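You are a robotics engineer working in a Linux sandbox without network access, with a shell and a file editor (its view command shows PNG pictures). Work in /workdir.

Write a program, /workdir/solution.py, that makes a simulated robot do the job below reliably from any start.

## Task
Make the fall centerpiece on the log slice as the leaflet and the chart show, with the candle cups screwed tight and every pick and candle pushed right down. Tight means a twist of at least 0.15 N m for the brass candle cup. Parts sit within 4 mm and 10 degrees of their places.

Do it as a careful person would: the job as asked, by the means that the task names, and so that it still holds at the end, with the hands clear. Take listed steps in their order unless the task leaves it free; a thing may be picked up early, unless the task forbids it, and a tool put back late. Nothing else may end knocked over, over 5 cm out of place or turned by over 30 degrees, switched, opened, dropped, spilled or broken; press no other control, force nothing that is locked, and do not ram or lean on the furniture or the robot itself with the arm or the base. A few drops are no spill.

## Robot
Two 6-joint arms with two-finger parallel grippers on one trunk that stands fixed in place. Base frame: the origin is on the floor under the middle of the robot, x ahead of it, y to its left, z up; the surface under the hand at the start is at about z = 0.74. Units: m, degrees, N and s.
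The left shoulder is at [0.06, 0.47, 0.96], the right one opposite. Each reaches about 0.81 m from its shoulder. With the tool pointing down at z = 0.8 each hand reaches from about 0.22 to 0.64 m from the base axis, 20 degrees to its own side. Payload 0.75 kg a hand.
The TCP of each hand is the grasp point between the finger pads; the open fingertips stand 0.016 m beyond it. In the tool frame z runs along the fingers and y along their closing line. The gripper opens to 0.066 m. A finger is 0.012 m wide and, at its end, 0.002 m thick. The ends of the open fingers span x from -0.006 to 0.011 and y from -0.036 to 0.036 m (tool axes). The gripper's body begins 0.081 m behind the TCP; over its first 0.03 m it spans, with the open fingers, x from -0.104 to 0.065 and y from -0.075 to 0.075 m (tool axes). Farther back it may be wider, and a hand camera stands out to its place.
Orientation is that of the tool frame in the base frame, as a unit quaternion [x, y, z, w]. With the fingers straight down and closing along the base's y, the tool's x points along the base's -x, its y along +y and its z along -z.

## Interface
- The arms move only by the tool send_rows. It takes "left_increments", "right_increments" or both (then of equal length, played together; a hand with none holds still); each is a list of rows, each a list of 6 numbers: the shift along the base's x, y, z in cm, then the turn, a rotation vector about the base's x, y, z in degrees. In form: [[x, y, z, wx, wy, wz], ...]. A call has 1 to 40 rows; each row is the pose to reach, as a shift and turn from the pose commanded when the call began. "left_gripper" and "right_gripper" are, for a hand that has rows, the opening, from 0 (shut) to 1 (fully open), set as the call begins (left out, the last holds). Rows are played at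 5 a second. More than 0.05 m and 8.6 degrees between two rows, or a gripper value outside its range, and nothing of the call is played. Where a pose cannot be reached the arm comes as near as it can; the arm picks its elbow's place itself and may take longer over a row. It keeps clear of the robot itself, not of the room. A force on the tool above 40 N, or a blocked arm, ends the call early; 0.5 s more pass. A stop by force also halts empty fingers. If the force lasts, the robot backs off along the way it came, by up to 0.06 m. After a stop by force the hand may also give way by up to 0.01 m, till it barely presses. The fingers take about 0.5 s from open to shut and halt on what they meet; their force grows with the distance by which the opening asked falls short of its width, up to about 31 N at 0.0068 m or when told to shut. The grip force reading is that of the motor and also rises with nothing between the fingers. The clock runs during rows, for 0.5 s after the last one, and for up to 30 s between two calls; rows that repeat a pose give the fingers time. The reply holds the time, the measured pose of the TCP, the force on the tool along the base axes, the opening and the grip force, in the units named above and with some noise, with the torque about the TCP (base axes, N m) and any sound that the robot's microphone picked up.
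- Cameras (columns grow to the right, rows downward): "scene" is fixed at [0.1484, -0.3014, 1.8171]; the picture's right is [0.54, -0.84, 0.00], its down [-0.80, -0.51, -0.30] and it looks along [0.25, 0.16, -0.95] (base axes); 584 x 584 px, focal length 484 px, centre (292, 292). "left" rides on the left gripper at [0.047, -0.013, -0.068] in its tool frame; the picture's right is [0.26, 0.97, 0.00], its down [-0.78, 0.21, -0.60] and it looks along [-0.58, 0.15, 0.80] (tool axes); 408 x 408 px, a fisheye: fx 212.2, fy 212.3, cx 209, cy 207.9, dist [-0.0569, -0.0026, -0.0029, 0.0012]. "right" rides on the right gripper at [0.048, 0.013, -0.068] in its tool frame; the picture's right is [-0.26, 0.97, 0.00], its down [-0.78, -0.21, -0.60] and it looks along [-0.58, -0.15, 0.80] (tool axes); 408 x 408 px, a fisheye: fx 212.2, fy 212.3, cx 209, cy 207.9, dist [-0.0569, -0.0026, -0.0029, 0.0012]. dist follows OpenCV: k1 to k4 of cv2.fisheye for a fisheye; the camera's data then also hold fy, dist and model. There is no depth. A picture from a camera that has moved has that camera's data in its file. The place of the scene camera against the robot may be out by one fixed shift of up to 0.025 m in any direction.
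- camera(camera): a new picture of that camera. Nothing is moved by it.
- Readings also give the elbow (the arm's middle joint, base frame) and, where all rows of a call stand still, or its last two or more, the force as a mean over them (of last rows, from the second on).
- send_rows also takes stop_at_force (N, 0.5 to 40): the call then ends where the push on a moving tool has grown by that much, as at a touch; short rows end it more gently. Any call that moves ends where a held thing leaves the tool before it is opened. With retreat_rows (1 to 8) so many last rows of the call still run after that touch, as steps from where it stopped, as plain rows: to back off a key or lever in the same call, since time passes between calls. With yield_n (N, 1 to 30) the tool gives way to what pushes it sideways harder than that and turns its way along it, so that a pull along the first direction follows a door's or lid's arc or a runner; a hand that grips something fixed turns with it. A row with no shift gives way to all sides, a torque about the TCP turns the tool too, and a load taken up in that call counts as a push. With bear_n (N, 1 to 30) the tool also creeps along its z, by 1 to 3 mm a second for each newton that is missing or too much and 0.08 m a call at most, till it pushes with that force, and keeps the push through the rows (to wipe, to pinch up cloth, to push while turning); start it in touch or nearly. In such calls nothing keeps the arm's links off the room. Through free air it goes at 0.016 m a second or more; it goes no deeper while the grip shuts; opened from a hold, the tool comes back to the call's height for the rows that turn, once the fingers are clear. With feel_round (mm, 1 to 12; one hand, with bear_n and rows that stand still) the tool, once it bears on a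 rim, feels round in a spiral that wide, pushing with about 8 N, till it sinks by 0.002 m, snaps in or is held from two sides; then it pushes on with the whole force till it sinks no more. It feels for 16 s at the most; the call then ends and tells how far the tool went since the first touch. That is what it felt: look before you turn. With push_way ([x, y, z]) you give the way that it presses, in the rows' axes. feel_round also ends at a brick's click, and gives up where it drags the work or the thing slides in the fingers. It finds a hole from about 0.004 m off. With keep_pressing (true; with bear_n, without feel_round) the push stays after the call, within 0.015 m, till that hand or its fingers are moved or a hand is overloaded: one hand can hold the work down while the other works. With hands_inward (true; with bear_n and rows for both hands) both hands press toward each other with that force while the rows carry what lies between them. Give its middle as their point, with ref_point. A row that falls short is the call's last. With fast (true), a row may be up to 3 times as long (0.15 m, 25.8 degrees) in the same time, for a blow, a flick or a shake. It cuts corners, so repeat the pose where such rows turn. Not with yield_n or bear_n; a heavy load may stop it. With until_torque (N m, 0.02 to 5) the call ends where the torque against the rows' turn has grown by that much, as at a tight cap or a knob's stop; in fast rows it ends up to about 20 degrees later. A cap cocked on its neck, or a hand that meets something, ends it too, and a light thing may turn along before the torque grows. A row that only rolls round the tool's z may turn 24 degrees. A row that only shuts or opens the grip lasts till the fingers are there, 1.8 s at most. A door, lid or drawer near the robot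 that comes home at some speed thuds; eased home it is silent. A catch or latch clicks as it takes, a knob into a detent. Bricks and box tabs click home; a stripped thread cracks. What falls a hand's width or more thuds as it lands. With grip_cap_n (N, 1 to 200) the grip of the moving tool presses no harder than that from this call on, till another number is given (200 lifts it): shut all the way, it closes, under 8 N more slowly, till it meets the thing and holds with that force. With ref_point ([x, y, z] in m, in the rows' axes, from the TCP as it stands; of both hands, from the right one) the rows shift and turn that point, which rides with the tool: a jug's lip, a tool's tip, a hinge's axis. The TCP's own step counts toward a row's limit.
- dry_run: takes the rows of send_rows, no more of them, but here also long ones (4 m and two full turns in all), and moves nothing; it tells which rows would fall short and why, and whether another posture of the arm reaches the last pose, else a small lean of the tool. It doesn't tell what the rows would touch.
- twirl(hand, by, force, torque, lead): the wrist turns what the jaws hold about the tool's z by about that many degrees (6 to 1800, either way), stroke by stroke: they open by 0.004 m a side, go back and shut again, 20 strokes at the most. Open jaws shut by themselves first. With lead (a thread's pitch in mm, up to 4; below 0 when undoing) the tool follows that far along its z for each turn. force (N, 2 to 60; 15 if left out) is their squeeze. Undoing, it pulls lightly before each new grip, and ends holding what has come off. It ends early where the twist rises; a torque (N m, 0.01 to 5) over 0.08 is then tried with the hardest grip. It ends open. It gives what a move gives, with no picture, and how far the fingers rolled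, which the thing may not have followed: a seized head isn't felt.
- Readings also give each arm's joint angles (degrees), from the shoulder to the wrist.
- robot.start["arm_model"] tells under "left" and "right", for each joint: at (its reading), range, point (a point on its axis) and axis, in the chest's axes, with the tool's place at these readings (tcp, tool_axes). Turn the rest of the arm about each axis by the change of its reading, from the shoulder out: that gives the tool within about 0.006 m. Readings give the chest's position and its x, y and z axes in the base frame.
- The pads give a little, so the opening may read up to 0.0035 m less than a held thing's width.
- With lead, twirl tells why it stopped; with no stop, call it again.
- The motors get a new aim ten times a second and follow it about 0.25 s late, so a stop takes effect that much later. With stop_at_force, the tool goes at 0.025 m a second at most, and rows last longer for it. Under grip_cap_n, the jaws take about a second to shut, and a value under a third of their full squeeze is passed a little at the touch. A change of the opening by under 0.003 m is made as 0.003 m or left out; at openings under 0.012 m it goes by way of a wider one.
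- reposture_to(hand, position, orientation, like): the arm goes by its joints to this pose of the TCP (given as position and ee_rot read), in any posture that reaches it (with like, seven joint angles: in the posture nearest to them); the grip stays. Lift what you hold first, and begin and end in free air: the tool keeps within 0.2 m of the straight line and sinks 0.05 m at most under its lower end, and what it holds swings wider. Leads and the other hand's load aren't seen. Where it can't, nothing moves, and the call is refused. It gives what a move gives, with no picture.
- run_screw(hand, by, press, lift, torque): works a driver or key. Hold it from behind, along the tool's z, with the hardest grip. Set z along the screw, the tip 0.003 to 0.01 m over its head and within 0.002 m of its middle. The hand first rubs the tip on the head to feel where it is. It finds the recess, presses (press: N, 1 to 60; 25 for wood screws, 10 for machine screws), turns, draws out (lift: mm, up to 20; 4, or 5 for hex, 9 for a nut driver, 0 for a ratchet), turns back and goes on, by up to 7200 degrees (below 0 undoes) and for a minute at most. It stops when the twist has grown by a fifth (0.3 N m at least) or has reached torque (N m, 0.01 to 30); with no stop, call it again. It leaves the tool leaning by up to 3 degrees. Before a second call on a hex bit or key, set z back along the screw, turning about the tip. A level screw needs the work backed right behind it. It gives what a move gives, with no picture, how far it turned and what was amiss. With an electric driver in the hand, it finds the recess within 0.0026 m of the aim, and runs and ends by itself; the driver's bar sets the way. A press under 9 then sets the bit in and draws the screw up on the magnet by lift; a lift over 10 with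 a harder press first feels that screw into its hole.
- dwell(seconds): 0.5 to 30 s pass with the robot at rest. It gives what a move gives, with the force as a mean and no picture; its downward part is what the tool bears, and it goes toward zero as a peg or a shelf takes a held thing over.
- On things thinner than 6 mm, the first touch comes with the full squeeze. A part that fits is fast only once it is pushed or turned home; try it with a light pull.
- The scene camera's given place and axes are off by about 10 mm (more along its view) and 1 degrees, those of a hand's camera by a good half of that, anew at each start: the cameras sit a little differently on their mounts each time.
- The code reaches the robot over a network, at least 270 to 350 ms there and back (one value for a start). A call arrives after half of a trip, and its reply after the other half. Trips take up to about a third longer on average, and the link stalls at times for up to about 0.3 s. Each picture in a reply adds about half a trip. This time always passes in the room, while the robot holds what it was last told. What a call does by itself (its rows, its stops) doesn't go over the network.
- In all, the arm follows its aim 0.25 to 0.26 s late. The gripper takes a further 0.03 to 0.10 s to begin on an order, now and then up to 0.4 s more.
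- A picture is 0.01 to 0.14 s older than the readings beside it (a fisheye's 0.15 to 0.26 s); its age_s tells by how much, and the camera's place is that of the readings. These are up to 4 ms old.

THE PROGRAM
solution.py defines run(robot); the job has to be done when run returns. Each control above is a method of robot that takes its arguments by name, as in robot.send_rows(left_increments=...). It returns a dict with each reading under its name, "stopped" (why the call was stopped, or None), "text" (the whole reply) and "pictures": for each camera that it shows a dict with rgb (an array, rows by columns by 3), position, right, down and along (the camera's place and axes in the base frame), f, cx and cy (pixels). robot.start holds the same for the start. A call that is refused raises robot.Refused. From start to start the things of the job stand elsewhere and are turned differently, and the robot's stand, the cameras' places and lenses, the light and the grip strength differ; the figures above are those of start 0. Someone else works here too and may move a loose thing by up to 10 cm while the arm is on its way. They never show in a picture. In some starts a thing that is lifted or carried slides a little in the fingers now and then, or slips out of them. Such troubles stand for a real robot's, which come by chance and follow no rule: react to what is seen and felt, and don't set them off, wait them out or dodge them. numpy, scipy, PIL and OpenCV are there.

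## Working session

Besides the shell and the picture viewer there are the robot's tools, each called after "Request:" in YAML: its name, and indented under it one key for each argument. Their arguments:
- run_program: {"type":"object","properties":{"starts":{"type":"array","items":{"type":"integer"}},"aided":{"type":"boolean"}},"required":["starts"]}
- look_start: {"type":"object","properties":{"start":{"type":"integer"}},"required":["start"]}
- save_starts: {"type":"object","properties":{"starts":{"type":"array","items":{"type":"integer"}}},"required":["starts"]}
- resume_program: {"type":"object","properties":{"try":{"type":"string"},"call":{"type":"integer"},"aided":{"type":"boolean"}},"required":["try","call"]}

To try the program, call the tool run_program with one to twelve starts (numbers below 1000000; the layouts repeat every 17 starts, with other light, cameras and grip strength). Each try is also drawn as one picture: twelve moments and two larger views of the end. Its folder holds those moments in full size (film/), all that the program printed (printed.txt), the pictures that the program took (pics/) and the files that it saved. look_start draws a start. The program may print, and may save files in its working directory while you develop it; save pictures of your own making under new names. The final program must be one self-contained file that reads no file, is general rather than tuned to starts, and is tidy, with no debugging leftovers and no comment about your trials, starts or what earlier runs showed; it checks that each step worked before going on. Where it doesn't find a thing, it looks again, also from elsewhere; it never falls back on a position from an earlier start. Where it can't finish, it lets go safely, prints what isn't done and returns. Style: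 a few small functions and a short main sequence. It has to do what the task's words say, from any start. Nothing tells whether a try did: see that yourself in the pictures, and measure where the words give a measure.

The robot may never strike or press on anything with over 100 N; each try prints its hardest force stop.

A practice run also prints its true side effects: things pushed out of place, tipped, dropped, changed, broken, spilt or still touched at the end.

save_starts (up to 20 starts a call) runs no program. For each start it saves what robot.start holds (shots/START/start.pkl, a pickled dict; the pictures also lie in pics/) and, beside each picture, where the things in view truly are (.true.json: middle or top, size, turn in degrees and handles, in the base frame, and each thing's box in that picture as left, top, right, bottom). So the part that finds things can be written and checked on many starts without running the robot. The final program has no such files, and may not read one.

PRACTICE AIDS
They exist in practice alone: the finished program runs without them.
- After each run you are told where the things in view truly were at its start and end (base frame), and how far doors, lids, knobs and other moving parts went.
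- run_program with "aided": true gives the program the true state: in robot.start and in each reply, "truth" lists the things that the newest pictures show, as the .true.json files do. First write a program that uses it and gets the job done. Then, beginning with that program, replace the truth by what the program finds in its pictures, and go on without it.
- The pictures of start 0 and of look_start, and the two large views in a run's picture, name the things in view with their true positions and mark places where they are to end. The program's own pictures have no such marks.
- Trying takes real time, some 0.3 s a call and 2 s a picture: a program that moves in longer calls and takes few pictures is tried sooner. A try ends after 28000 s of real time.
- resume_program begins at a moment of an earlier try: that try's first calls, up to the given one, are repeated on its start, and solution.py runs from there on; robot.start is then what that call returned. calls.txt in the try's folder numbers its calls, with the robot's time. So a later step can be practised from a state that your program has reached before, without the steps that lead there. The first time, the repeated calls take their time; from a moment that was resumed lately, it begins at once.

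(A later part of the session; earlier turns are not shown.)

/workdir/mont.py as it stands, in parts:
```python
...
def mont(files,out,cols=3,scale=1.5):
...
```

```bash
cd /workdir; cat src/g_plan.py src/h_handle.py
```

```text
# ---------------------------------------------------- the table, and planning

LEANS = (-35, -25, -15, -7, 0, 7, 14, 21, 27, 32, 37, 42, 50, 60)
SLANTS = (0, -10, 10, -20, 20)  # sideways, for picks
GIVE = 4  # degrees that a part may lean as it goes in
REGRIP, HALT, HOPELESS = 12, 12, 60  # costs, on a scale where a millimetre too near to something counts 1


class Seat:
    """Where a part belongs: its mouth in the log's frame, and how deep the part's tip goes in."""

    def __init__(self, kind, mouth, depth):
        self.kind, self.mouth, self.depth = kind, np.array(mouth), depth


class Scene:
    """What is known of the table: the log, the parts, their seats, and whatever else is in the way."""

    def __init__(self, log):
        self.log, self.parts, self.bad_grasps, self.surveys = log, [], [], 0
        chart = 2 * (WHITE_ROSE, PUMPKIN, CONE, RED_ROSE, PUMPKIN, HYDRANGEA)
        seats = [Seat(kind, hole, 0.02) for kind, hole in zip((SIGN,) + chart, HOLES)]
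        seats += [Seat(CUP, stud + 0.008 * UP, 0.0045) for stud in STUDS]
        seats += [Seat(CANDLE, stud + 0.033 * UP, 0.0205) for stud in STUDS]
        self.seats = sorted(seats, key=lambda seat: (KINDS.index(seat.kind), -round(seat.mouth[0], 3), seat.mouth[1]))

    def update(self, parts, relief):
        self.parts = parts
        log = self.log
        self.back = max([log[0, 3] + 0.18] + [part.centre[0] + 0.05 for part in parts])
        self.corner, self.step, heights, racks = relief
        cells = self.corner[:2] + self.step * np.moveaxis(np.indices(heights.shape), 0, -1)
        heights = np.where(norm(cells - log[:2, 3]) < 0.185, TABLE_Z, ndimage.grey_erosion(heights, 3))
        for part in parts:
            heights[norm(cells - part.centre[:2]) < (0.055 if part.centre[2] > RACK_Z else 0.04)] = TABLE_Z
        heights[racks] = np.maximum(heights[racks], RACK_Z)
        free = TABLE_Z + self.step * np.arange(40) > (heights - 1.0 * (heights < TABLE_Z + 0.008))[..., None]
        self.room = np.float32(self.step * (ndimage.distance_transform_edt(free) - ndimage.distance_transform_edt(~free)))

    def seated(self, seat, spin=90):
        """The pose of a part in its seat."""
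        return self.log @ pose(seat.mouth + (seat.kind.tip[2] - seat.depth) * UP, hand_turn(spin))

    def move_log(self, log):
        for part in self.parts:
            if part.seat:
                part.T = log @ inverse(self.log) @ part.T
        self.log = log

    def clearance(self, points, skip=None):
        """How far each set of points (the last axis but one) stays from everything."""
        x, z = points[..., 0], points[..., 2]
        cell = np.clip(np.rint((points - self.corner) / self.step).astype(int), 0, np.array(self.room.shape) - 1)
        gaps = [z - TABLE_Z + 0.005, self.room[cell[..., 0], cell[..., 1], cell[..., 2]] + 0.002,
                np.maximum(z - LOG_Z + 0.005, norm(points[..., :2] - self.log[:2, 3]) - LOG_RADIUS),
                np.maximum(self.back + 0.47 * (z - TABLE_Z) - x, z - 1.0)]
        gap = np.min(gaps, 0)
        for part in self.parts:
            near = norm(points - part.centre) < 0.1
            if part is not skip and near.any():
                for shape in (part.kind.head, part.kind.foot):
                    gap[near] = np.minimum(gap[near], distance_to(shape, part.T, points[near]))
        return gap.min(-1)


def finger_points(opening, levels=(14, 8, 0, -10, -20, -32, -45, -62), across=3):
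    """Points on the fingers, in the tool's frame; the opening and the levels along z are in mm."""
    z, half_width, thickness = (-45, -20, 0, 8, 14), (27, 18, 10, 9, 7), (28, 20, 10, 4, 2)
    return np.vstack([block(np.linspace(-1, 1, across) * np.interp(level, z, half_width),
                            side * (opening / 2 + np.linspace(0, np.interp(level, z, thickness), across - 1)), level)
                      for level in levels for side in (-1, 1)])


@lru_cache(maxsize=None)
def hand_points(*openings):
    """Points on the hand, in the tool's frame, with the fingers at these openings in mm."""
    rail = block((-22, 0, 22), np.linspace(-78, 78, 10), (-100, -78))
    cameras = block((30, 48, 65), np.linspace(-32, 32, 5), (-100, -85, -70))
    mount = block(np.linspace(-115, -40, 5), (-30, -10, 10, 30), (-140, -98))
    wrist = solid(*[(z, 40) for z in (-125, -160, -200)])[::2]
    return np.vstack([finger_points(opening) for opening in openings] + [rail, cameras, mount, wrist])


def opening_for(kind, hold, spare=0):
    """The opening, in mm, that a part held so takes up, and some to spare."""
    return min(round(1000 * np.ptp(apply(hold, kind.head)[:, 1])) + spare, 66)


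def gap_to_trunk(arm, q, opening):
    """How much nearer the robot would let this hand come to its own platform and to the shoulder's foot."""
    q = q - joint_error(q, arm.model)
    x, y, z = apply(forward(arm.hand, q + sag(arm.hand, q)), hand_points(opening)).T
    beyond = np.c_[np.r_[x - 0.166, np.hypot(x - 0.06, abs(y) - 0.47) - 0.088], np.r_[z - 0.824, z - 0.9]]
    return (norm(np.maximum(beyond, 0)) + np.minimum(beyond.max(1), 0)).min() - 0.013


def awkwardness(arm, T, rise, opening=66):
    """The cost of a posture from which the hand has to rise; infinite beyond reach."""
    q = reach(arm.hand, T)
    if q is None or reach(arm.hand, shifted(T, rise * UP)) is None:
        return np.inf
    lean = angle(T[:3, 2], -UP)
    strain = np.maximum(0, [50, 32, -100, -160] - np.degrees([q[2], q[4], -abs(q[3]), -abs(q[5])])) @ [0.25, 0.3, 0.1, 0.3]
    if T[0, 3] < 0.34:
        strain += crowding(gap_to_trunk(arm, q, opening))
    return strain + 0.1 * lean + 0.01 * max(0, lean - 25) ** 2


def crowding(gap):
    """The cost of coming this near to something."""
    return np.maximum(0, 9 - 1000 * gap) + 4 * np.maximum(0, 2 - 1000 * gap)


def pose_costs(scene, arm, part, poses, holds, spare, rise):
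    """The cost of each pose for a hand that holds the part so, or opens round it."""
    openings = [(opening_for(part.kind, hold, spare), opening_for(part.kind, hold)) for hold in holds]
    costs = np.array([awkwardness(arm, T, rise, wide) for T, (wide, _) in zip(poses, openings)])
    fit = np.flatnonzero(np.isfinite(costs))
    if len(fit):
        points = [apply(poses[i], hand_points(*openings[i])) for i in fit]
        costs[fit] += crowding(scene.clearance(np.array(points), part))
    return costs


def gap_round(kind, hold, opening, way=UP):
    """How near the hand comes to a part as it slides over it along `way`, a direction in the tool's axes."""
    points = np.vstack([hand_points(opening) - back * way for back in (0, 0.01)])
    return min(distance_to(shape, hold, points).min() for shape in (kind.head, kind.foot))


def way_out(T):
    """The way by which the fingers slide off what is between them: upward, in their own plane."""
    return unit(UP - T[2, 1] * T[:3, 1])


def slants(kind):
    return [turn([np.radians(slant), 0, 0]) for slant in (SLANTS if kind.is_pick else [0])]


def grasps(scene, arm, part):
    """Ways to grip a part where it is, the best first: (cost, the tool's pose)."""
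    kind = part.kind
    first = heading_of(part.T[:3, 0] if part.tilt < 8 else part.axis)
    point = part.centre + [0.004 * (part.centre[0] < 0.21), 0, 0.003 * kind.is_pick]
    poses = [pose(point, hand_turn(first + heading, lean) @ slant)
             for heading in range(0, 360, 90 if kind is SIGN else 15) for lean in LEANS
             for slant in slants(kind)[:5 if part.tilt < 8 else 1]]
    holds = [inverse(T) @ part.T for T in poses]
    costs = pose_costs(scene, arm, part, poses, holds, 18, 0.04)
    for i in np.flatnonzero(costs < HOPELESS):
        T, hold = poses[i], holds[i]
        costs[i] += (20 if kind.is_pick else 600) * hold[1, 2] ** 2
        costs[i] += crowding(gap_round(kind, hold, opening_for(kind, hold, 18), -way_out(T) @ T[:3, :3]) + 0.004)
        costs[i] += 10 * sum(norm(bad[:3, 3] - part.centre) < 0.02 and angle(T[:3, 0], bad[:3, 0]) < 25
                             for bad in scene.bad_grasps)
    return [(costs[i], poses[i]) for i in np.argsort(costs) if costs[i] < HOPELESS]


def placing(scene, arm, part, hold, seat, give=0):
    """The best way to seat a part that is held so, if need be with a lean of `give` degrees: (cost, the tool's pose)."""
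    tip = part.kind.tip
    leans = [np.zeros(3)] + (list(np.radians(give) * directions(12)) if give else [])
    upright = [scene.seated(seat, spin) for spin in ([90] if part.kind is SIGN else range(0, 360, 10))]
    poses = [T @ pose(tip, turn(lean)) @ pose(-tip) @ inverse(hold) for lean in leans for T in upright]
    costs = pose_costs(scene, arm, part, poses, [hold] * len(poses), 8, seat.depth + 0.02)
    costs[len(upright):] += give
    return costs.min() + 20 * hold[1, 2] ** 2, poses[costs.argmin()]


def upright_holds(kind):
    return [inverse(pose([0, 0, -0.003 * kind.is_pick], rot_z(spin) @ rot_y(-np.radians(lean)) @ slant))
            for lean in LEANS for slant in slants(kind) for spin in ((0, np.pi) if kind is SIGN else (0,))]


def best_hold(scene, arm, part, seat):
    """The hold from which a part is best seated: (cost, hold)."""
    return min(((placing(scene, arm, part, hold, seat)[0], hold) for hold in upright_holds(part.kind)),
               key=lambda option: option[0])


def plan_move(scene, arm, part, seat):
    """The best grasp for taking a part to a seat with one arm, regripped on the way if need be: (cost, pose)."""
    options = grasps(scene, arm, part)
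    if not options:
        return np.inf, None
    least = best_hold(scene, arm, part, seat)[0]
    best, known = (options[0][0] + least + REGRIP + HOPELESS * (part.kind in (CUP, CANDLE)), options[0][1]), {}
    for cost, T in options:
        if cost + least >= best[0]:
            break
        hold = inverse(T) @ part.T
        key = tuple(np.rint(20 * hold[:3, 1:3] if part.kind is SIGN else 20 * hold[:3, 2]).ravel())
        if key not in known:
            known[key] = placing(scene, arm, part, hold, seat)[0]
        if cost + known[key] < best[0]:
            best = (cost + known[key], T)
    return best


def halts(scene, seat):
    """Free places on the log where one hand can leave a part for the other."""
    if seat.kind is CUP:
        return [Seat(CUP, point, 0.0) for point in ring(0.09, [-90, -45, 0, 45, 90])]
    alike = [s for s in scene.seats if s.kind is seat.kind or s.kind.is_pick and seat.kind.is_pick]
    return [Seat(seat.kind, s.mouth, s.depth) for s in alike if s is not seat
            and all(norm(part.centre - scene.seated(s)[:3, 3]) > 0.03 for part in scene.parts if part.kind is not CUP)]


def plan(scene, arms, part, seat):
    """Which arm takes a part next, by what grasp and where to: to its seat, or to a halt on the way."""
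    options = [plan_move(scene, arm, part, seat) + (arm, seat) for arm in arms]
    near, far = sorted(arms, key=lambda arm: norm(part.centre - shoulder(arm.hand)))
    if min(option[0] for option in options) > HALT:
        def remoteness(halt):
            return max(norm(scene.seated(halt)[:3, 3] - shoulder(arm.hand)) for arm in arms)

        for halt in sorted(halts(scene, seat), key=remoteness)[:3]:
            cost, grasp = plan_move(scene, near, part, halt)
            now, part.T = part.T, scene.seated(halt)
            onward = min(plan_move(scene, arm, part, seat)[0] for arm in (far, near))
            part.T = now
            options.append((cost + HALT + onward, grasp, near, halt))
    cost, grasp, arm, goal = min(options, key=lambda option: option[0])
    if cost > 2 * HOPELESS:
        raise Trouble("no way to take the %s to its place" % part.kind.name)
    note("plan", part.kind.name, arm.hand, "halt" * (goal is not seat), np.round([o[0] for o in options], 1))
    return arm, grasp, goal
# ------------------------------------------------- taking and holding parts

def sight_holes(scene, view, point):
    """Corrects the log's pose by the open holes in a picture, chiefly by those near a point. False if it shows none."""
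    spots = apply(inverse(scene.log), view.on_level(dark_spots(view.rgb), LOG_Z))
    filled = [part.seat.mouth for part in scene.parts if part.seat]
    pairs = [(hole, spot) for hole in HOLES for spot in spots
             if norm(spot - hole) < 0.03 and all(norm(mouth - hole) > 0.01 for mouth in filled)]
    holes, spots = np.reshape(pairs, (-1, 2, 3)).transpose(1, 0, 2)
    gaps = cdist(spots - holes, spots - holes)
    votes = (gaps < 0.005).sum(1) - norm(spots - holes) / 0.014
    if votes.max(initial=0) <= 0:
        return False
    holes, spots = (points[gaps[votes.argmax()] < 0.01] for points in (holes, spots))
    trust = 1 / (0.0003 + 0.01 * norm(holes - point))[:, None]
    x = least_squares(lambda x: np.r_[(trust * (holes @ rot_z(x[2]).T + np.r_[x[:2], 0] - spots)).ravel(), x * [100, 100, 30]],
                      np.zeros(3), loss="soft_l1").x
    note("  holes", cdist(holes, HOLES).argmin(1), (1000 * x).round(1))
    scene.move_log(scene.log @ pose(np.r_[x[:2], 0], rot_z(x[2])))
    return True


def travel(scene, arm, T, load=(), **options):
    """Goes up, over and down to a pose, or as near as it can; `load`: points of what the hand holds."""
    cloud = np.vstack([hand_points(round(1000 * arm.width)), np.reshape(load, (-1, 3))])
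    top = height = max(apply(part.T, part.kind.head)[:, 2].max() for part in scene.parts) + 0.02

    def raised(T, height):
        q = within_reach(arm, T, T[2, 3] + height - apply(T, cloud)[:, 2].min())
        if q is None:
            raise Trouble("the way is out of reach")
        return q

    for _ in range(4):
        start, end = raised(arm.tool, height), raised(T, height)
        dip = top - min(apply(forward(arm.hand, q), cloud)[:, 2].min() for q in np.linspace(start, end, 12))
        if dip < 0.005:
            break
        height += dip
    moved = np.abs(start - arm.joints).max() < 0.01 or arm.line(forward(arm.hand, start), step=0.02)
    if not (moved and arm.swing(end, **options) and arm.line(forward(arm.hand, raised(T, 0)), step=0.015, rest=3)):
        raise Trouble("the arm was stopped on its way")


def displacement(part, view):
    """How far a picture shows a part to be from where it is thought, level; None if it isn't there."""
    kind = part.kind
    hidden = solid((50, 12), (79, 12)) if kind is CANDLE else None
    T, likeness = fit_solids([Patch(view, part.centre, 0.07 if kind is CANDLE else 0.045)],
                             [(kind.colour, kind.head, hidden)], part.T)
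    sight = unit(T[:3, 3] - view.T[:3, 3])
    ways = [unit(np.cross(sight, part.axis))] if kind is CANDLE else across(sight)
    change = sum(way * (way @ (T[:3, 3] - part.centre)) for way in ways)
    note("  there: likeness %.2f change" % likeness, (1000 * change).round(1))
    return change * [1, 1, 0] if likeness > 0.4 and norm(change) < 0.008 else None


def is_there(scene, arm, part):
    """Whether a part that was just let go is seen in its place, from where the hand is or else from farther off."""
    if displacement(part, arm.look()) is not None:
        return True
    poses = [camera_pose(arm, part.centre, heading, 35, 0, 0.27, (-0.1, 0, 1)) for heading in (0, 35, -35, 180, 145, -145)]
    travel(scene, arm, min(poses, key=lambda T: awkwardness(arm, T, 0)))
    return displacement(part, arm.look()) is not None


def reach_for(scene, arm, part, grasp):
    """Brings the open fingers down round a part, after a last look at it; gives its pose in the tool's frame."""
    hold, out = inverse(grasp) @ part.T, way_out(grasp)
    scene.bad_grasps.append(grasp)  # till it has proved good
    park(arm.other)
    travel(scene, arm, shifted(grasp, 0.075 * out), opening=opening_for(part.kind, hold, 18) / 1000, grip_cap_n=200)
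    view = arm.look()
    if part.seat:
        sight_holes(scene, view, part.seat.mouth)
    change = displacement(part, view)
    if change is None:
        raise Trouble("the %s is not where it was" % part.kind.name)
    part.T = shifted(part.T, change)
    grasp = part.T @ inverse(hold)
    arm.line(shifted(grasp, 0.04 * out))
    arm.line(shifted(grasp, 0.008 * out), step=0.006, stop_at_force=12)
    if arm.lower(np.zeros(3), grasp[:3, 3], force=8) > grasp[2, 3] + 0.004:
        st(arm, "  met")
        raise Trouble("the fingers met something beside the %s" % part.kind.name)
    scene.bad_grasps.pop()
    return inverse(arm.tool) @ part.T


def take(scene, arm, part, grasp):
    """Grips a part and lifts it out; one that lies loose is gripped lightly, so that it keeps its shape."""
    hold = reach_for(scene, arm, part, grasp)
    st(arm, "  at part")
    arm.grip(0, part.kind.squeeze * (0.5 if part.tilt > 50 else 1))
    st(arm, "  gripped")
    part.arm, part.hold, part.seat = arm, shifted(hold, [0, -hold[1, 3], 0]), None
    free = arm.line(shifted(arm.tool, 0.04 * UP), step=0.005, stop_at_force=25)
    st(arm, "  lifted")
    note("  pre", (1e3 * hold[:3, 3]).round(1), hold[:3, 2].round(3))
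    if not free or not holding(arm, part.kind):
        scene.bad_grasps.append(grasp)
        part.arm = None
        raise Trouble("the %s did not come up with the hand" % part.kind.name)


def holding(arm, kind):
    return arm.width > (0.002 if kind is SIGN else 0.008)


def check_held(part):
    if not holding(part.arm, part.kind):
        part.arm = None
        raise Trouble("the %s is not in the fingers" % part.kind.name)


def measure(scene, part):
    """Shows a held part to the other hand's camera from all round, to learn just how it is held."""
    arm, watcher, kind = part.arm, part.arm.other, part.kind
    foot = apply(part.hold, kind.tip - [0, 0, 0.01])
    places = [at_station(arm, roll * np.sign(arm.joints[5]), foot) for roll in (140, 70, 0, -70, -140)]
    park(watcher)
    travel(scene, arm, backed(places[0], 0.08), apply(part.hold, kind.body))
    check_held(part)
    watcher.swing(backward(watcher.hand, at_station(watcher, None, [0.02, 0, 0.075])), rest=3, opening=0.066)
    background, patches = watcher.look(), []
    for T in places:
        arm.swing(backward(arm.hand, T), rest=3)
        check_held(part)
        patch, empty = (Patch(view, foot, 0.055 if kind is CANDLE else 0.038, arm.tool, 72)
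                        for view in (watcher.look(), background))
        patch.leave_out(empty, [kind.foot_colour, kind.colour] if kind is SIGN else [kind.foot_colour])
        patches.append(patch)
    keep(patches, kind, part.hold)
    part.hold = fit_hold(patches, kind, part.hold)


def fit_hold(patches, kind, hold):
    """The pose in the hand that the patches show; the one assumed so far if they don't show it well."""
    start, turns = hold, (5, 5, 0)
    pieces = {CUP: [("brass", kind.body, None)],
              SIGN: [("wood", kind.foot, kind.head), ("slate", kind.head, kind.foot)],
              CANDLE: [("brass", kind.foot, solid((0, 13), (25, 13)))]}.get(kind)
    if kind.is_pick:
        ways = directions(3000)
        way, _ = stem_direction(patches, kind, hold[:3, 3], ways[angle(ways, hold[:3, 2]) < 60])
        start, turns = pointed(hold, way), (15, 15, 0)
        pieces = [("green", kind.foot, np.vstack([1.1 * kind.head, solid((1000 * kind.tip[2] - 19, 9))]))]
    fitted, likeness = fit_solids(patches, pieces, start, turns, (0.003, 0.0015, 0.0008), shift=0.005, slack=0.003)
    note("  hold: likeness %.2f centre" % likeness, (1000 * fitted[:3, 3]).round(1), "tip", (1000 * apply(fitted, kind.tip)).round(1), "axis", fitted[:3, 2].round(3))
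    return fitted if likeness > 0.3 else hold


def let_go(part):
    arm, part.arm = part.arm, None
    arm.grip(opening_for(part.kind, part.hold, 8) / 1000)
    arm.line(shifted(arm.tool, 0.04 * way_out(arm.tool)), step=0.006)


def set_down(scene, part):
    """Leaves a held part on a free spot of the table, on its foot if the hold allows."""
    if part.kind is CANDLE:
        measure(scene, part)
    arm, body = part.arm, apply(part.hold, part.kind.body)
    upright = align(part.hold[:3, 2], UP + 1e-6) if part.hold[2, 2] > 0.7 else np.eye(3)
    height = TABLE_Z + max((body @ upright[2]).max(), 0.02)
    spots = scene.log[:3, 3] * [1, 1, 0] + block(np.arange(-90, 90, 25), SIDE[arm.hand] * np.arange(200, 540, 25), 0)
    room = scene.clearance(spots[:, None] + solid((790, 0), (790, 35), (790, 60)), part)
    poses = [pose(spot + height * UP, hand_turn(heading) @ upright) for spot in spots for heading in range(0, 360, 60)]
    costs = pose_costs(scene, arm, part, poses, [part.hold] * len(poses), 8, 0.06) - 1000 * np.repeat(room, 6)
    T = poses[costs.argmin()]
    park(arm.other)
    travel(scene, arm, shifted(T, 0.025 * UP), body)
    arm.lower(np.zeros(3), T[:3, 3] - 0.01 * UP, force=4)
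    let_go(part)
```

```bash
cd /workdir; cat src/i_regrip.py src/j_insert.py src/k_main.py
```

```text
# ------------------------------------------- turning a part, from hand to hand

def stem_holds(kind):
    """Holds on the end of a part's stem, from below and aslant."""
    turns = [rot_z(np.radians(spin)) @ rot_y(np.radians(180 - slant))
             for spin in range(0, 360, 180 if kind is SIGN else 20) for slant in (-80, -65, -50, -35, 35, 50, 65, 80)]
    return [inverse(pose(kind.tip - [0, 0, 0.007 + kind.foot[:, 1].max() / 2] - 0.009 * R[:, 2], R)) for R in turns]


def gap_between(hold, openings, other_hold, other_opening):
    """How near two hands come to each other on one part, while the first goes through these openings."""
    relative = hold @ inverse(other_hold)
    fingers = [np.vstack([finger_points(width, range(14, -30, -4), 5) for width in widths])
               for widths in (openings, [other_opening])]
    body, other_body = hand_points(max(openings)), hand_points(other_opening)
    return min(cdist(fingers[0], apply(relative, fingers[1])).min(),
               cdist(body[body[:, 2] < -0.04], apply(relative, other_body)).min() - 0.02)


def meetings(kind, giver, hold, openings, wanted, taker_opening):
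    """Ways to pass a part to the other hand in one of the wanted holds, the best first:
    (cost, the giver's pose, the taker's hold)."""
    options, over = [], np.array([0, -SIDE[giver.hand], 0])
    for other in wanted:
        a, b = hold[2, :3], other[2, :3]
        if not 100 < angle(a, b) < 155:
            continue
        R = np.c_[over, -UP, np.cross(over, -UP)] @ np.array([unit(a - b), unit(a + b), unit(np.cross(a, b))])
        for yaw in (0, 0.3, -0.3):
            T = pose(STATION - 0.05 * UP, rot_z(yaw) @ R)
            if all(reach(arm.hand, backed(T @ inverse(h), by)) is not None
                   for arm, h in ((giver, hold), (giver.other, other)) for by in (0, 0.09)):
                cost = crowding(gap_between(hold, openings, other, taker_opening)) + 0.05 * abs(angle(a, b) - 115)
                cost += crowding(gap_round(kind, other, taker_opening) + 0.004)
                cost += 3 * (1 - (hold[1, :3] @ other[1, :3]) ** 2)  # a soft part is best squeezed one way by both
                options.append((cost, T @ inverse(hold), other))
                break
    return sorted(options, key=lambda option: option[0])


def hand_over(part, place, wanted, opening):
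    """The other hand takes the part in the wanted hold, and the first lets go and draws back.
    False if its fingers did not come upon it; the first then keeps the part."""
    giver, taker, squeeze = part.arm, part.arm.other, part.kind.squeeze
    taker.line(backed(taker.tool, 0.05))
    giver.swing(backward(giver.hand, place), rest=3)
    grasp = giver.tool @ part.hold @ inverse(wanted)
    arrived = taker.swing(backward(taker.hand, backed(grasp, 0.09)), opening=opening / 1000, grip_cap_n=200) and \
        taker.line(backed(grasp, 0.025), step=0.008) and taker.line(grasp, step=0.003, rest=2) and taker.line(grasp, rest=2)
    st(taker, "  taker off %s" % (1000 * (inverse(grasp) @ taker.tool)[:3, 3]).round(1))
    if not arrived or not 0.0007 < taker.grip(0, squeeze) < opening / 1000 - 0.01:
        st(taker, "  taker missed")
        taker.grip(opening / 1000)
        taker.line(backed(taker.tool, 0.08))
        return False
    st(taker, "  taker shut")
    giver.grip(0, 4)  # a soft part takes its new shape while both hands still have it
    taker.grip(0, squeeze)
    st(taker, "  settled giver %.4f" % giver.width)
    hold = inverse(taker.tool) @ giver.tool @ part.hold
    giver.grip(min(giver.width + 0.018, 0.066))
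    part.arm, part.hold = taker, hold
    giver.line(backed(giver.tool, 0.08), step=0.006)
    if taker.width < 0.0007:
        part.arm = None
        raise Trouble("the %s fell between the hands" % part.kind.name)
    return True


def regrip(part, hold):
    """Changes the hold on a part: the other hand has it by the stem meanwhile."""
    arm, kind = part.arm, part.kind
    narrow = round(2000 * kind.foot[:, 1].max()) + 14
    before, after = np.minimum(1000 * arm.width + np.array([0, 12, 28]), 66), opening_for(kind, hold, 18)
    wanted = [hold @ pose([0, 0, 0], rot_z(spin)) for spin in np.radians([0] if kind is SIGN else range(0, 360, 20))]
    options = [(first[0] + second[0], first, second)
               for first in meetings(kind, arm, part.hold, before, stem_holds(kind), narrow)[:8]
               for second in meetings(kind, arm.other, first[2], [narrow], wanted, after)[:1]]
    if not options:
        raise Trouble("the %s can't be turned in the hands" % kind.name)
    _, first, second = min(options, key=lambda option: option[0])
    note("  regrip", first[0], second[0])
    if hand_over(part, *first[1:], narrow) and not hand_over(part, *second[1:], after):
        raise Trouble("the %s could not be passed from hand to hand" % kind.name)
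# ------------------------------------------------------------- seating parts

POKES = ring(0.001 * np.sqrt(np.arange(11))[:, None], 137.5 * np.arange(11))


def sight_seat(scene, part, seat):
    """Corrects the log's pose by a look at the seat from the hand that holds the part."""
    view = part.arm.look()
    if seat.kind is not CANDLE:
        return sight_holes(scene, view, seat.mouth)
    cup = scene.log @ pose(seat.mouth * [1, 1, 0] + CUP.tip[2] * UP, hand_turn(0))
    candle = apply(inverse(cup) @ part.arm.tool @ part.hold, 1.1 * CANDLE.body)
    T, likeness = fit_solids([Patch(view, cup[:3, 3], 0.035, count=64)], [("gold", CUP.head, candle)], cup,
                             shift=(0.005, 0.005, 0), edges=(0.003, 0.001))
    note("  cup", likeness, 1000 * (T - cup)[:3, 3])
    if likeness > 0.4:
        scene.move_log(shifted(scene.log, T[:3, 3] - cup[:3, 3]))
    return likeness > 0.4


def enter(arm, tip, mouth, pokes):
    """Lets the tip down at these places round a mouth, till it sinks well below the rim."""
    rim = mouth[2] - 0.003
    for offset in pokes:
        low = arm.lower(tip, mouth + offset - 0.012 * UP)
        st(arm, "  poke %s" % (1000 * (apply(arm.tool, tip) - mouth)).round(1))
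        if not rim - 0.003 < low < mouth[2] + 0.009:
            return low < rim
        rim = max(rim, low)
        arm.line(shifted(arm.tool, (rim + 0.008 - low) * UP), step=0.004)
    return False


def insert(scene, part, seat, attempt):
    """Puts a held part into its seat and pushes it right down. False if it didn't go in; it is then lifted clear."""
    arm, kind, tip = part.arm, part.kind, apply(part.hold, part.kind.tip)
    in_log = inverse(scene.log) @ placing(scene, arm, part, part.hold, seat, GIVE)[1]
    T = scene.log @ in_log
    aside = 0.022 * unit(T[:3, 0] * [1, 1, 0]) * (part.hold[0, 2] < 0.3) + 0.012 * level(137.5 * attempt) * (attempt > 0)
    park(arm.other)
    travel(scene, arm, shifted(T, (seat.depth + 0.04) * UP - aside), apply(part.hold, kind.body))
    check_held(part)
    if not sight_seat(scene, part, seat):
        note("  unseen")
        return False
    T, mouth, pokes = scene.log @ in_log, apply(scene.log, seat.mouth), POKES @ rot_z(attempt)
    if kind is CUP:  # it sinks so little that the stud's top is felt first, to compare
        pokes = np.vstack([0.005 * T[:3, 1] * [1, 1, 0], pokes])
    near = all(arm.line(shifted(T, (seat.depth + gap) * UP), step=0.005, stop_at_force=14) for gap in (0.02, 0.012))
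    if near and (seat.depth == 0 or enter(arm, tip, mouth, pokes)):
        low = arm.lower(tip, np.r_[apply(arm.tool, tip)[:2], mouth[2] - seat.depth - 0.008], force=kind.push)
        st(arm, "  pushed %s" % (1000 * (apply(arm.tool, tip) - mouth)).round(1))
        check_held(part)
        if -0.0045 < low - mouth[2] + seat.depth < 0.0065:  # any deeper, it has moved in the fingers
            return True
    arm.line(shifted(arm.tool, 0.035 * UP), step=0.005)
    return False


def move(scene, part, arm, grasp, seat):
    """Takes a part, learns how it is held, turns it in the hands if need be, and leaves it in a seat."""
    take(scene, arm, part, grasp)
    least, better = best_hold(scene, arm, part, seat)
    for attempt in range(6):
        measure(scene, part)
        cost = placing(scene, arm, part, part.hold, seat, GIVE)[0]
        note("  cost %.1f least %.1f" % (cost, least))
        if cost > least + REGRIP * (1 + attempt):
            regrip(part, better)
        elif insert(scene, part, seat, attempt):
            part.T = scene.seated(seat)
            let_go(part)
            if not is_there(scene, arm, part):
                raise Trouble("the %s did not stay in its place" % part.kind.name)
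            part.seat = seat
            return
    raise Trouble("the %s does not go into its place" % part.kind.name)


# ------------------------------------------------------------- screwing cups

TIGHT = 0.18  # N m as the wrist reads it, its own friction included
STRIDE = 6  # degrees a row


def best_stroke(scene, arms, cup):
    """The arm, and the tool's axes with which it turns a cup clockwise, as far as it can in one grip."""
    options = []
    for arm in arms:
        for lean in LEANS[2:-3]:
            poses = [pose(cup.centre, hand_turn(heading, lean)) for heading in range(360, -360, -STRIDE)]
            costs = pose_costs(scene, arm, cup, poses, [inverse(T) @ cup.T for T in poses], 14, 0.03)
            first = 0
            for i, T in enumerate(poses):
                if costs[i] > 10:
                    first = i + 1
                elif i > first and np.abs(backward(arm.hand, T) - backward(arm.hand, poses[i - 1])).max() > 0.3:
                    first = i
                elif 4 < i - first < 40:
                    options.append((costs[first:i + 1].max() + 40 / (i - first), arm, poses[first:i + 1]))
    if not options:
        raise Trouble("no hand can turn the candle cup")
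    _, arm, poses = min(options, key=lambda option: option[0])
    note("  screw", arm.hand, len(poses), angle(poses[0][:3, 2], -UP))
    return arm, [T[:3, :3] for T in poses]


def begin_stroke(scene, arms, cup):
    """Brings a hand round a cup; gives the arm, and its joint angles along a stroke just above that place."""
    arm, turns = best_stroke(scene, arms, cup)
    reach_for(scene, arm, cup, pose(cup.centre, turns[0]))
    path = [backward(arm.hand, pose(cup.centre + 0.005 * UP, R)) for R in turns]
    if any(q is None for q in path):
        raise Trouble("the candle cup is out of reach")
    return arm, np.array(path)


def grip_cup(arm):
    arm.grip(0)
    st(arm, "  grip")
    if not holding(arm, CUP):
        raise Trouble("the candle cup is not in the fingers")


def release_cup(arm):
    arm.play([arm.at_rest] * 2)
    arm.grip(0.042)


def twist(arm):
    """The torque that the hand puts on what it holds, clockwise as seen from the wrist."""
    return -np.dot(arm.reply[arm.hand + "_ft_torque"], arm.tool[:3, 2])


def run_down(scene, arms, cup):
    """Turns a cup down its stud, stroke by stroke, till the twist rises. False if it only spins."""
    arm, path = begin_stroke(scene, arms, cup)
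    for _ in range(0, 1800, STRIDE * len(path)):
        grip_cup(arm)
        free = arm.follow(arm.joints + path - path[0], push=3, until_torque=0.12) and twist(arm) < TIGHT
        row = max(1, norm(path - arm.joints).argmin())
        st(arm, "  stroke to %d twist %.2f" % (_ // len(path) * (len(path) - 1) + STRIDE * row, twist(arm)))
        release_cup(arm)
        if not free:
            cup.T = shifted(cup.T, UP * (LOG_Z + CUP.tip[2] - cup.centre[2]))
            return True
        arm.follow([arm.joints, *path[row::-1]])
        arm.lower(np.zeros(3), cup.centre, force=8)
    return False


def is_tight(scene, arms, cup):
    """Twists a cup slowly with the hardest grip, and tells whether it holds against the twist that is asked for."""
    arm, path = begin_stroke(scene, arms, cup)
    grip_cup(arm)
    creep, held = arm.joints - path[0] + np.linspace(path[:-1], path[1:], 4, False, axis=1).reshape(-1, 6)[:40], 0
    for step in zip(creep, creep[1:]):
        arm.follow(step)
        held += twist(arm) > TIGHT
        note("  creep %.2f" % twist(arm))
        if held == 3:
            break
    release_cup(arm)
    arm.line(shifted(arm.tool, 0.04 * UP), step=0.006)
    return held == 3


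def screw(scene, arms, cup):
    """Screws a cup tight. One that only spins is not on the thread, and counts as loose again."""
    for _ in range(3):
        if not run_down(scene, arms, cup):
            cup.seat = None
            return
        if is_tight(scene, arms, cup):
            return
    raise Trouble("the candle cup does not get tight")
# ------------------------------------------------------------ the whole job

def survey(scene, arms):
    """Looks over the whole table: finds the parts that are not yet in their seats, and what is in the way."""
    views, aside = [], 0.03 * level(137.5 * scene.surveys) * (scene.surveys > 0)
    scene.surveys += 1
    for arm in arms:
        park(arm.other)
        views += sweep(arm, shifted(scene.log, aside))
    follow_log(scene, views)
    parts = [part for part in scene.parts if part.seat]
    found = [part for kind in KINDS for part in spot_parts(views, scene.log, kind)]
    for part in sorted(found, key=lambda part: -part.likeness):
        if sum(p.kind is part.kind for p in parts) < part.kind.count and not any(overlap(part, p) for p in parts):
            part.seat = seat_of(scene, part)
            parts.append(part)
    scene.update(parts, relief(views, scene.log))
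    saved(scene, arms, views)


def follow_log(scene, views):
    """Takes up the log's new place if its holes show that it has been moved."""
    found = [search_log(view, scene.log) + (view,) for view in good_views(views, scene.log[:3, 3], 5)]
    log, holes, _, view = max(found, key=lambda match: len(match[1]))
    note("  log", len(holes), None if log is None else 1000 * (flat(log) - scene.log)[:2, 3])
    if len(holes) >= 5 and norm(apply(flat(log), HOLES) - apply(scene.log, HOLES)).max() > 0.006:
        scene.move_log(flat(log))
    sight_holes(scene, view, np.zeros(3))


def seat_of(scene, part):
    """The seat that a part is found to sit in, if any."""
    for seat in scene.seats:
        off = np.abs(part.centre - scene.seated(seat)[:3, 3])
        if seat.kind is part.kind and (off < (0.008 if part.kind.is_pick else 0.012)).all():
            part.T = scene.seated(seat)
            return seat
    return None


def overlap(a, b):
    return min(distance_to(shape, b.T, a.centre) for shape in (b.kind.head, b.kind.foot)) < 0.006


def part_for(scene, seat):
    """The part for a seat: one that is on the log already, or else its share from right to left."""
    parts = [part for part in scene.parts if part.kind is seat.kind and (part.seat is seat or part.seat not in scene.seats)]
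    if not parts:
        raise Trouble("a %s is not to be seen" % seat.kind.name)
    on_log = [part for part in parts if norm((part.centre - scene.log[:3, 3])[:2]) < LOG_RADIUS]
    if on_log:
        return min(on_log, key=lambda part: norm(part.centre - scene.seated(seat)[:3, 3]))
    seats = [s for s in scene.seats if s.kind is seat.kind and all(part.seat is not s for part in scene.parts)]
    rank = sum(s.mouth[1] < seat.mouth[1] for s in seats)
    return sorted(parts, key=lambda part: part.centre[1])[min(rank, len(parts) - 1)]


def free_hands(scene, arms):
    """Lays down whatever is held and draws both arms back."""
    for part in scene.parts:
        if part.arm:
            set_down(scene, part)
    for arm in arms:
        if arm.tool[2, 3] < 0.9:
            arm.grip(arm.width + 0.008)
        park(arm)


def fill(scene, arms, seat):
    """Gets a part into this seat; after any trouble it looks the table over and begins again."""
    lost = not scene.parts
    for _ in range(7):
        try:
            if lost:
                free_hands(scene, arms)
                survey(scene, arms)
                lost = False
            part = part_for(scene, seat)
            if part.seat is not seat:
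                move(scene, part, *plan(scene, arms, part, seat))
            if part.seat is seat and part.kind is CUP:
                screw(scene, arms, part)
            if part.seat is seat:
                done(scene, arms, part)
                return
        except Trouble as trouble:
            print("Looking again, as %s." % trouble)
            note("TROUBLE", trouble)
            scene.parts = [part for part in scene.parts if part.seat is not seat]
            lost = True
    raise Trouble("a %s could not be put in its place" % seat.kind.name)


def run(robot):
    arms = right, left = Arm(robot, "right"), Arm(robot, "left")
    right.other, left.other = left, right
    scene = Scene(np.eye(4))
    to_do = list(scene.seats)
    try:
        try:
            scene.log = calibrate(arms)
            while to_do:
                fill(scene, arms, to_do[0])
                to_do.pop(0)
        finally:
            free_hands(scene, arms)
    except Trouble as trouble:
        print("Stopped, as %s." % trouble)
    print("Not done: %s." % ", ".join(seat.kind.name for seat in to_do) if to_do else "The centerpiece is done.")
```

```bash
cd /workdir; python3 -c "
from PIL import Image
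import glob
for f in glob.glob('runs/040_start122/film/*')[:1]+['runs/040_start122/film.png']:
    print(f, Image.open(f).size)
"; cat mont.py | head -30
```

```text
runs/040_start122/film/02_171s.png (640, 400)
runs/040_start122/film.png (1280, 1000)
import sys,cv2,numpy as np
def mont(files,out,cols=3,scale=1.5):
    ims=[cv2.imread(f) if isinstance(f,str) else f for f in files]
    h=int(ims[0].shape[0]*scale); w=int(ims[0].shape[1]*scale)
    rows=(len(ims)+cols-1)//cols
    W=np.zeros((rows*h,cols*w,3),np.uint8)
    for i,im in enumerate(ims):
        t=cv2.resize(im,(w,h),interpolation=cv2.INTER_CUBIC if scale>=1 else cv2.INTER_AREA)
        if isinstance(files[i],str): cv2.putText(t,files[i].split('/')[-1][:-4],(3,14),0,0.5,(0,255,255),1)
        W[i//cols*h:(i//cols+1)*h,i%cols*w:(i%cols+1)*w]=t
    cv2.imwrite(out,W)
if __name__=='__main__':
    mont(sys.argv[3:],'/tmp/m.png',int(sys.argv[1]),float(sys.argv[2]))
```

View /workdir/runs/040_start122/film.png

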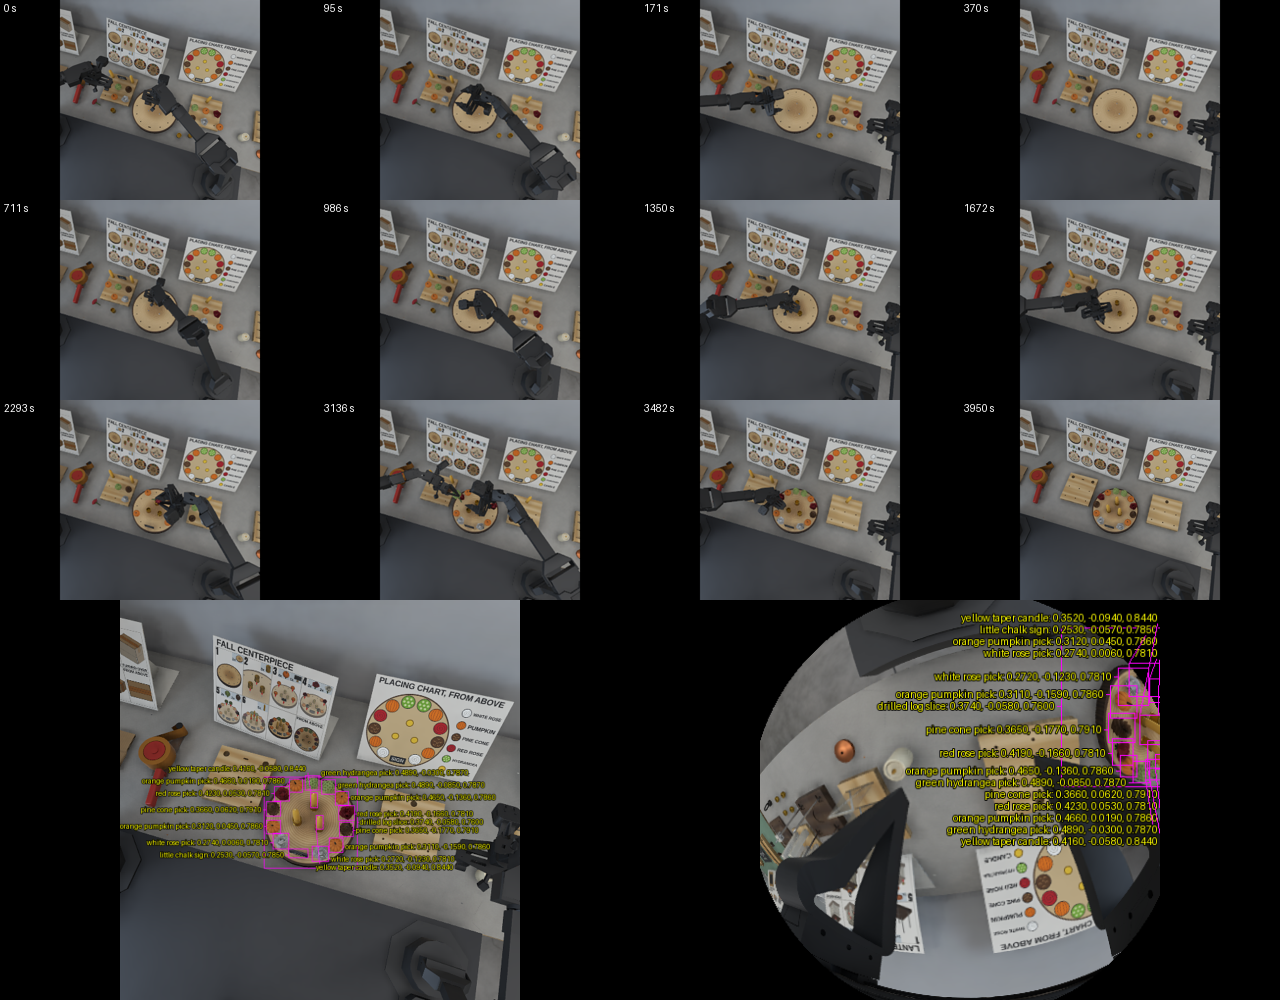

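```bash
cd /workdir; cat > /tmp/endc.py <<'E'
import sys,glob,cv2,numpy as np
from mont import mont
ims=[]
for d in sorted(glob.glob('runs/%s_start*'%sys.argv[1])):
    f=sorted(glob.glob(d+'/film/11_*'))[0]
    im=cv2.imread(f)
    hsv=cv2.cvtColor(im,cv2.COLOR_BGR2HSV)
    # crop round the log
    c=im[150:290,280:420].copy()
    c=cv2.resize(c,(390,390),interpolation=cv2.INTER_CUBIC)
    cv2.putText(c,d.split('start')[1],(3,16),0,0.6,(0,255,255),1)
    ims.append(c)
mont(ims,'/tmp/m.png',4,1)
E
PYTHONPATH=. python3 /tmp/endc.py 040
```

```text
Traceback (most recent call last):
  File "/tmp/endc.py", line 1, in <module>
    import sys,glob,cv2,numpy as np
ModuleNotFoundError: No module named 'cv2'
```

View /tmp/m.png

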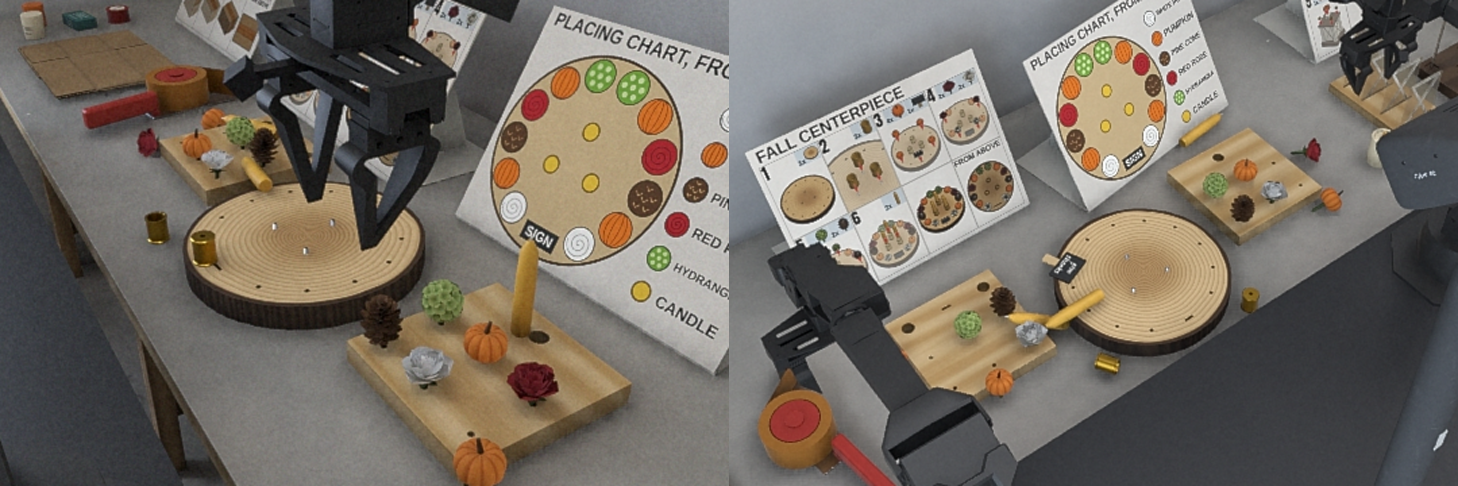

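```bash
cd /workdir; sed -i '1i import sys; sys.path.insert(0,"/workdir")' /tmp/endc.py; python3 /tmp/endc.py 040
```

```text
(no output)
```

View /tmp/m.png

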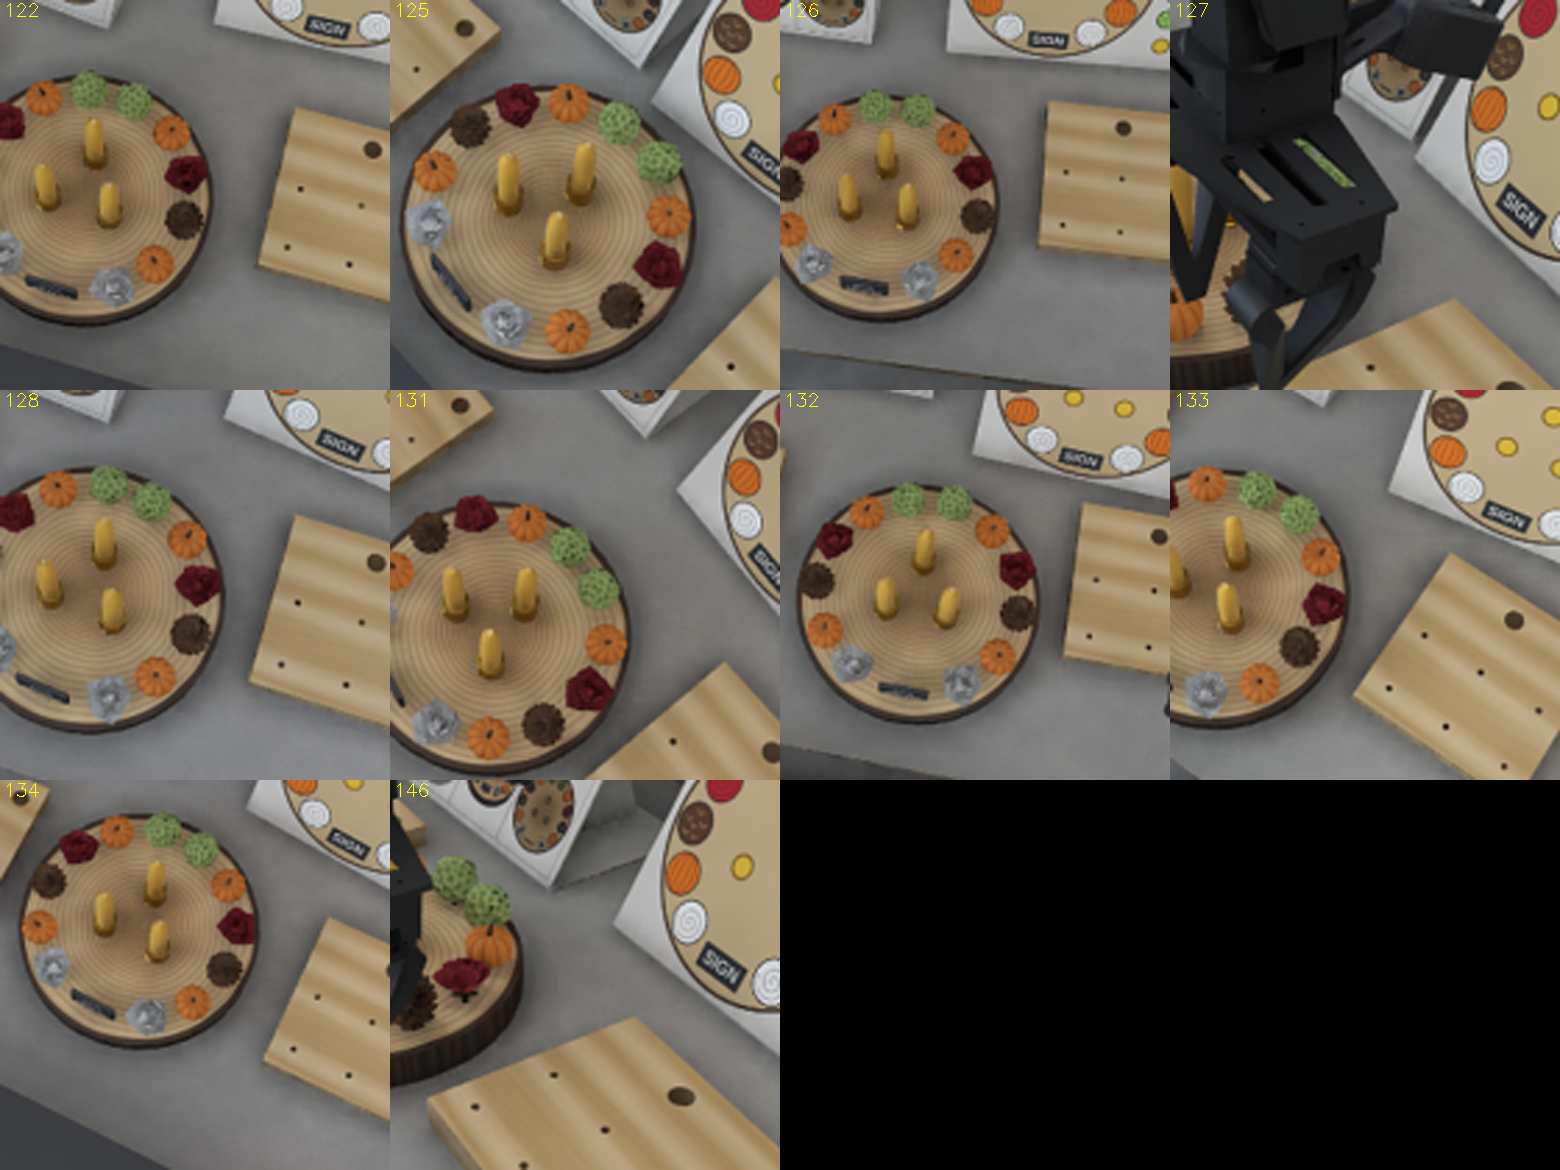

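```bash
cd /workdir; ls runs/040_start127/film runs/040_start146/film | grep ^11; tail -3 runs/040_start127/calls.txt | cut -c1-200; python3 - <<'E'
import cv2,numpy as np
a=[cv2.imread('runs/040_start%d/film.png'%s)[600:1000,100:540] for s in (127,146)]
cv2.imwrite('/tmp/m.png',cv2.resize(np.hstack(a),None,fx=1.7,fy=1.7,interpolation=cv2.INTER_CUBIC))
E
```

```text
11_4306s.png
11_4815s.png
1917 4296.6 s send_rows
1918 4299.1 s send_rows
1919 4305.9 s send_rows
```

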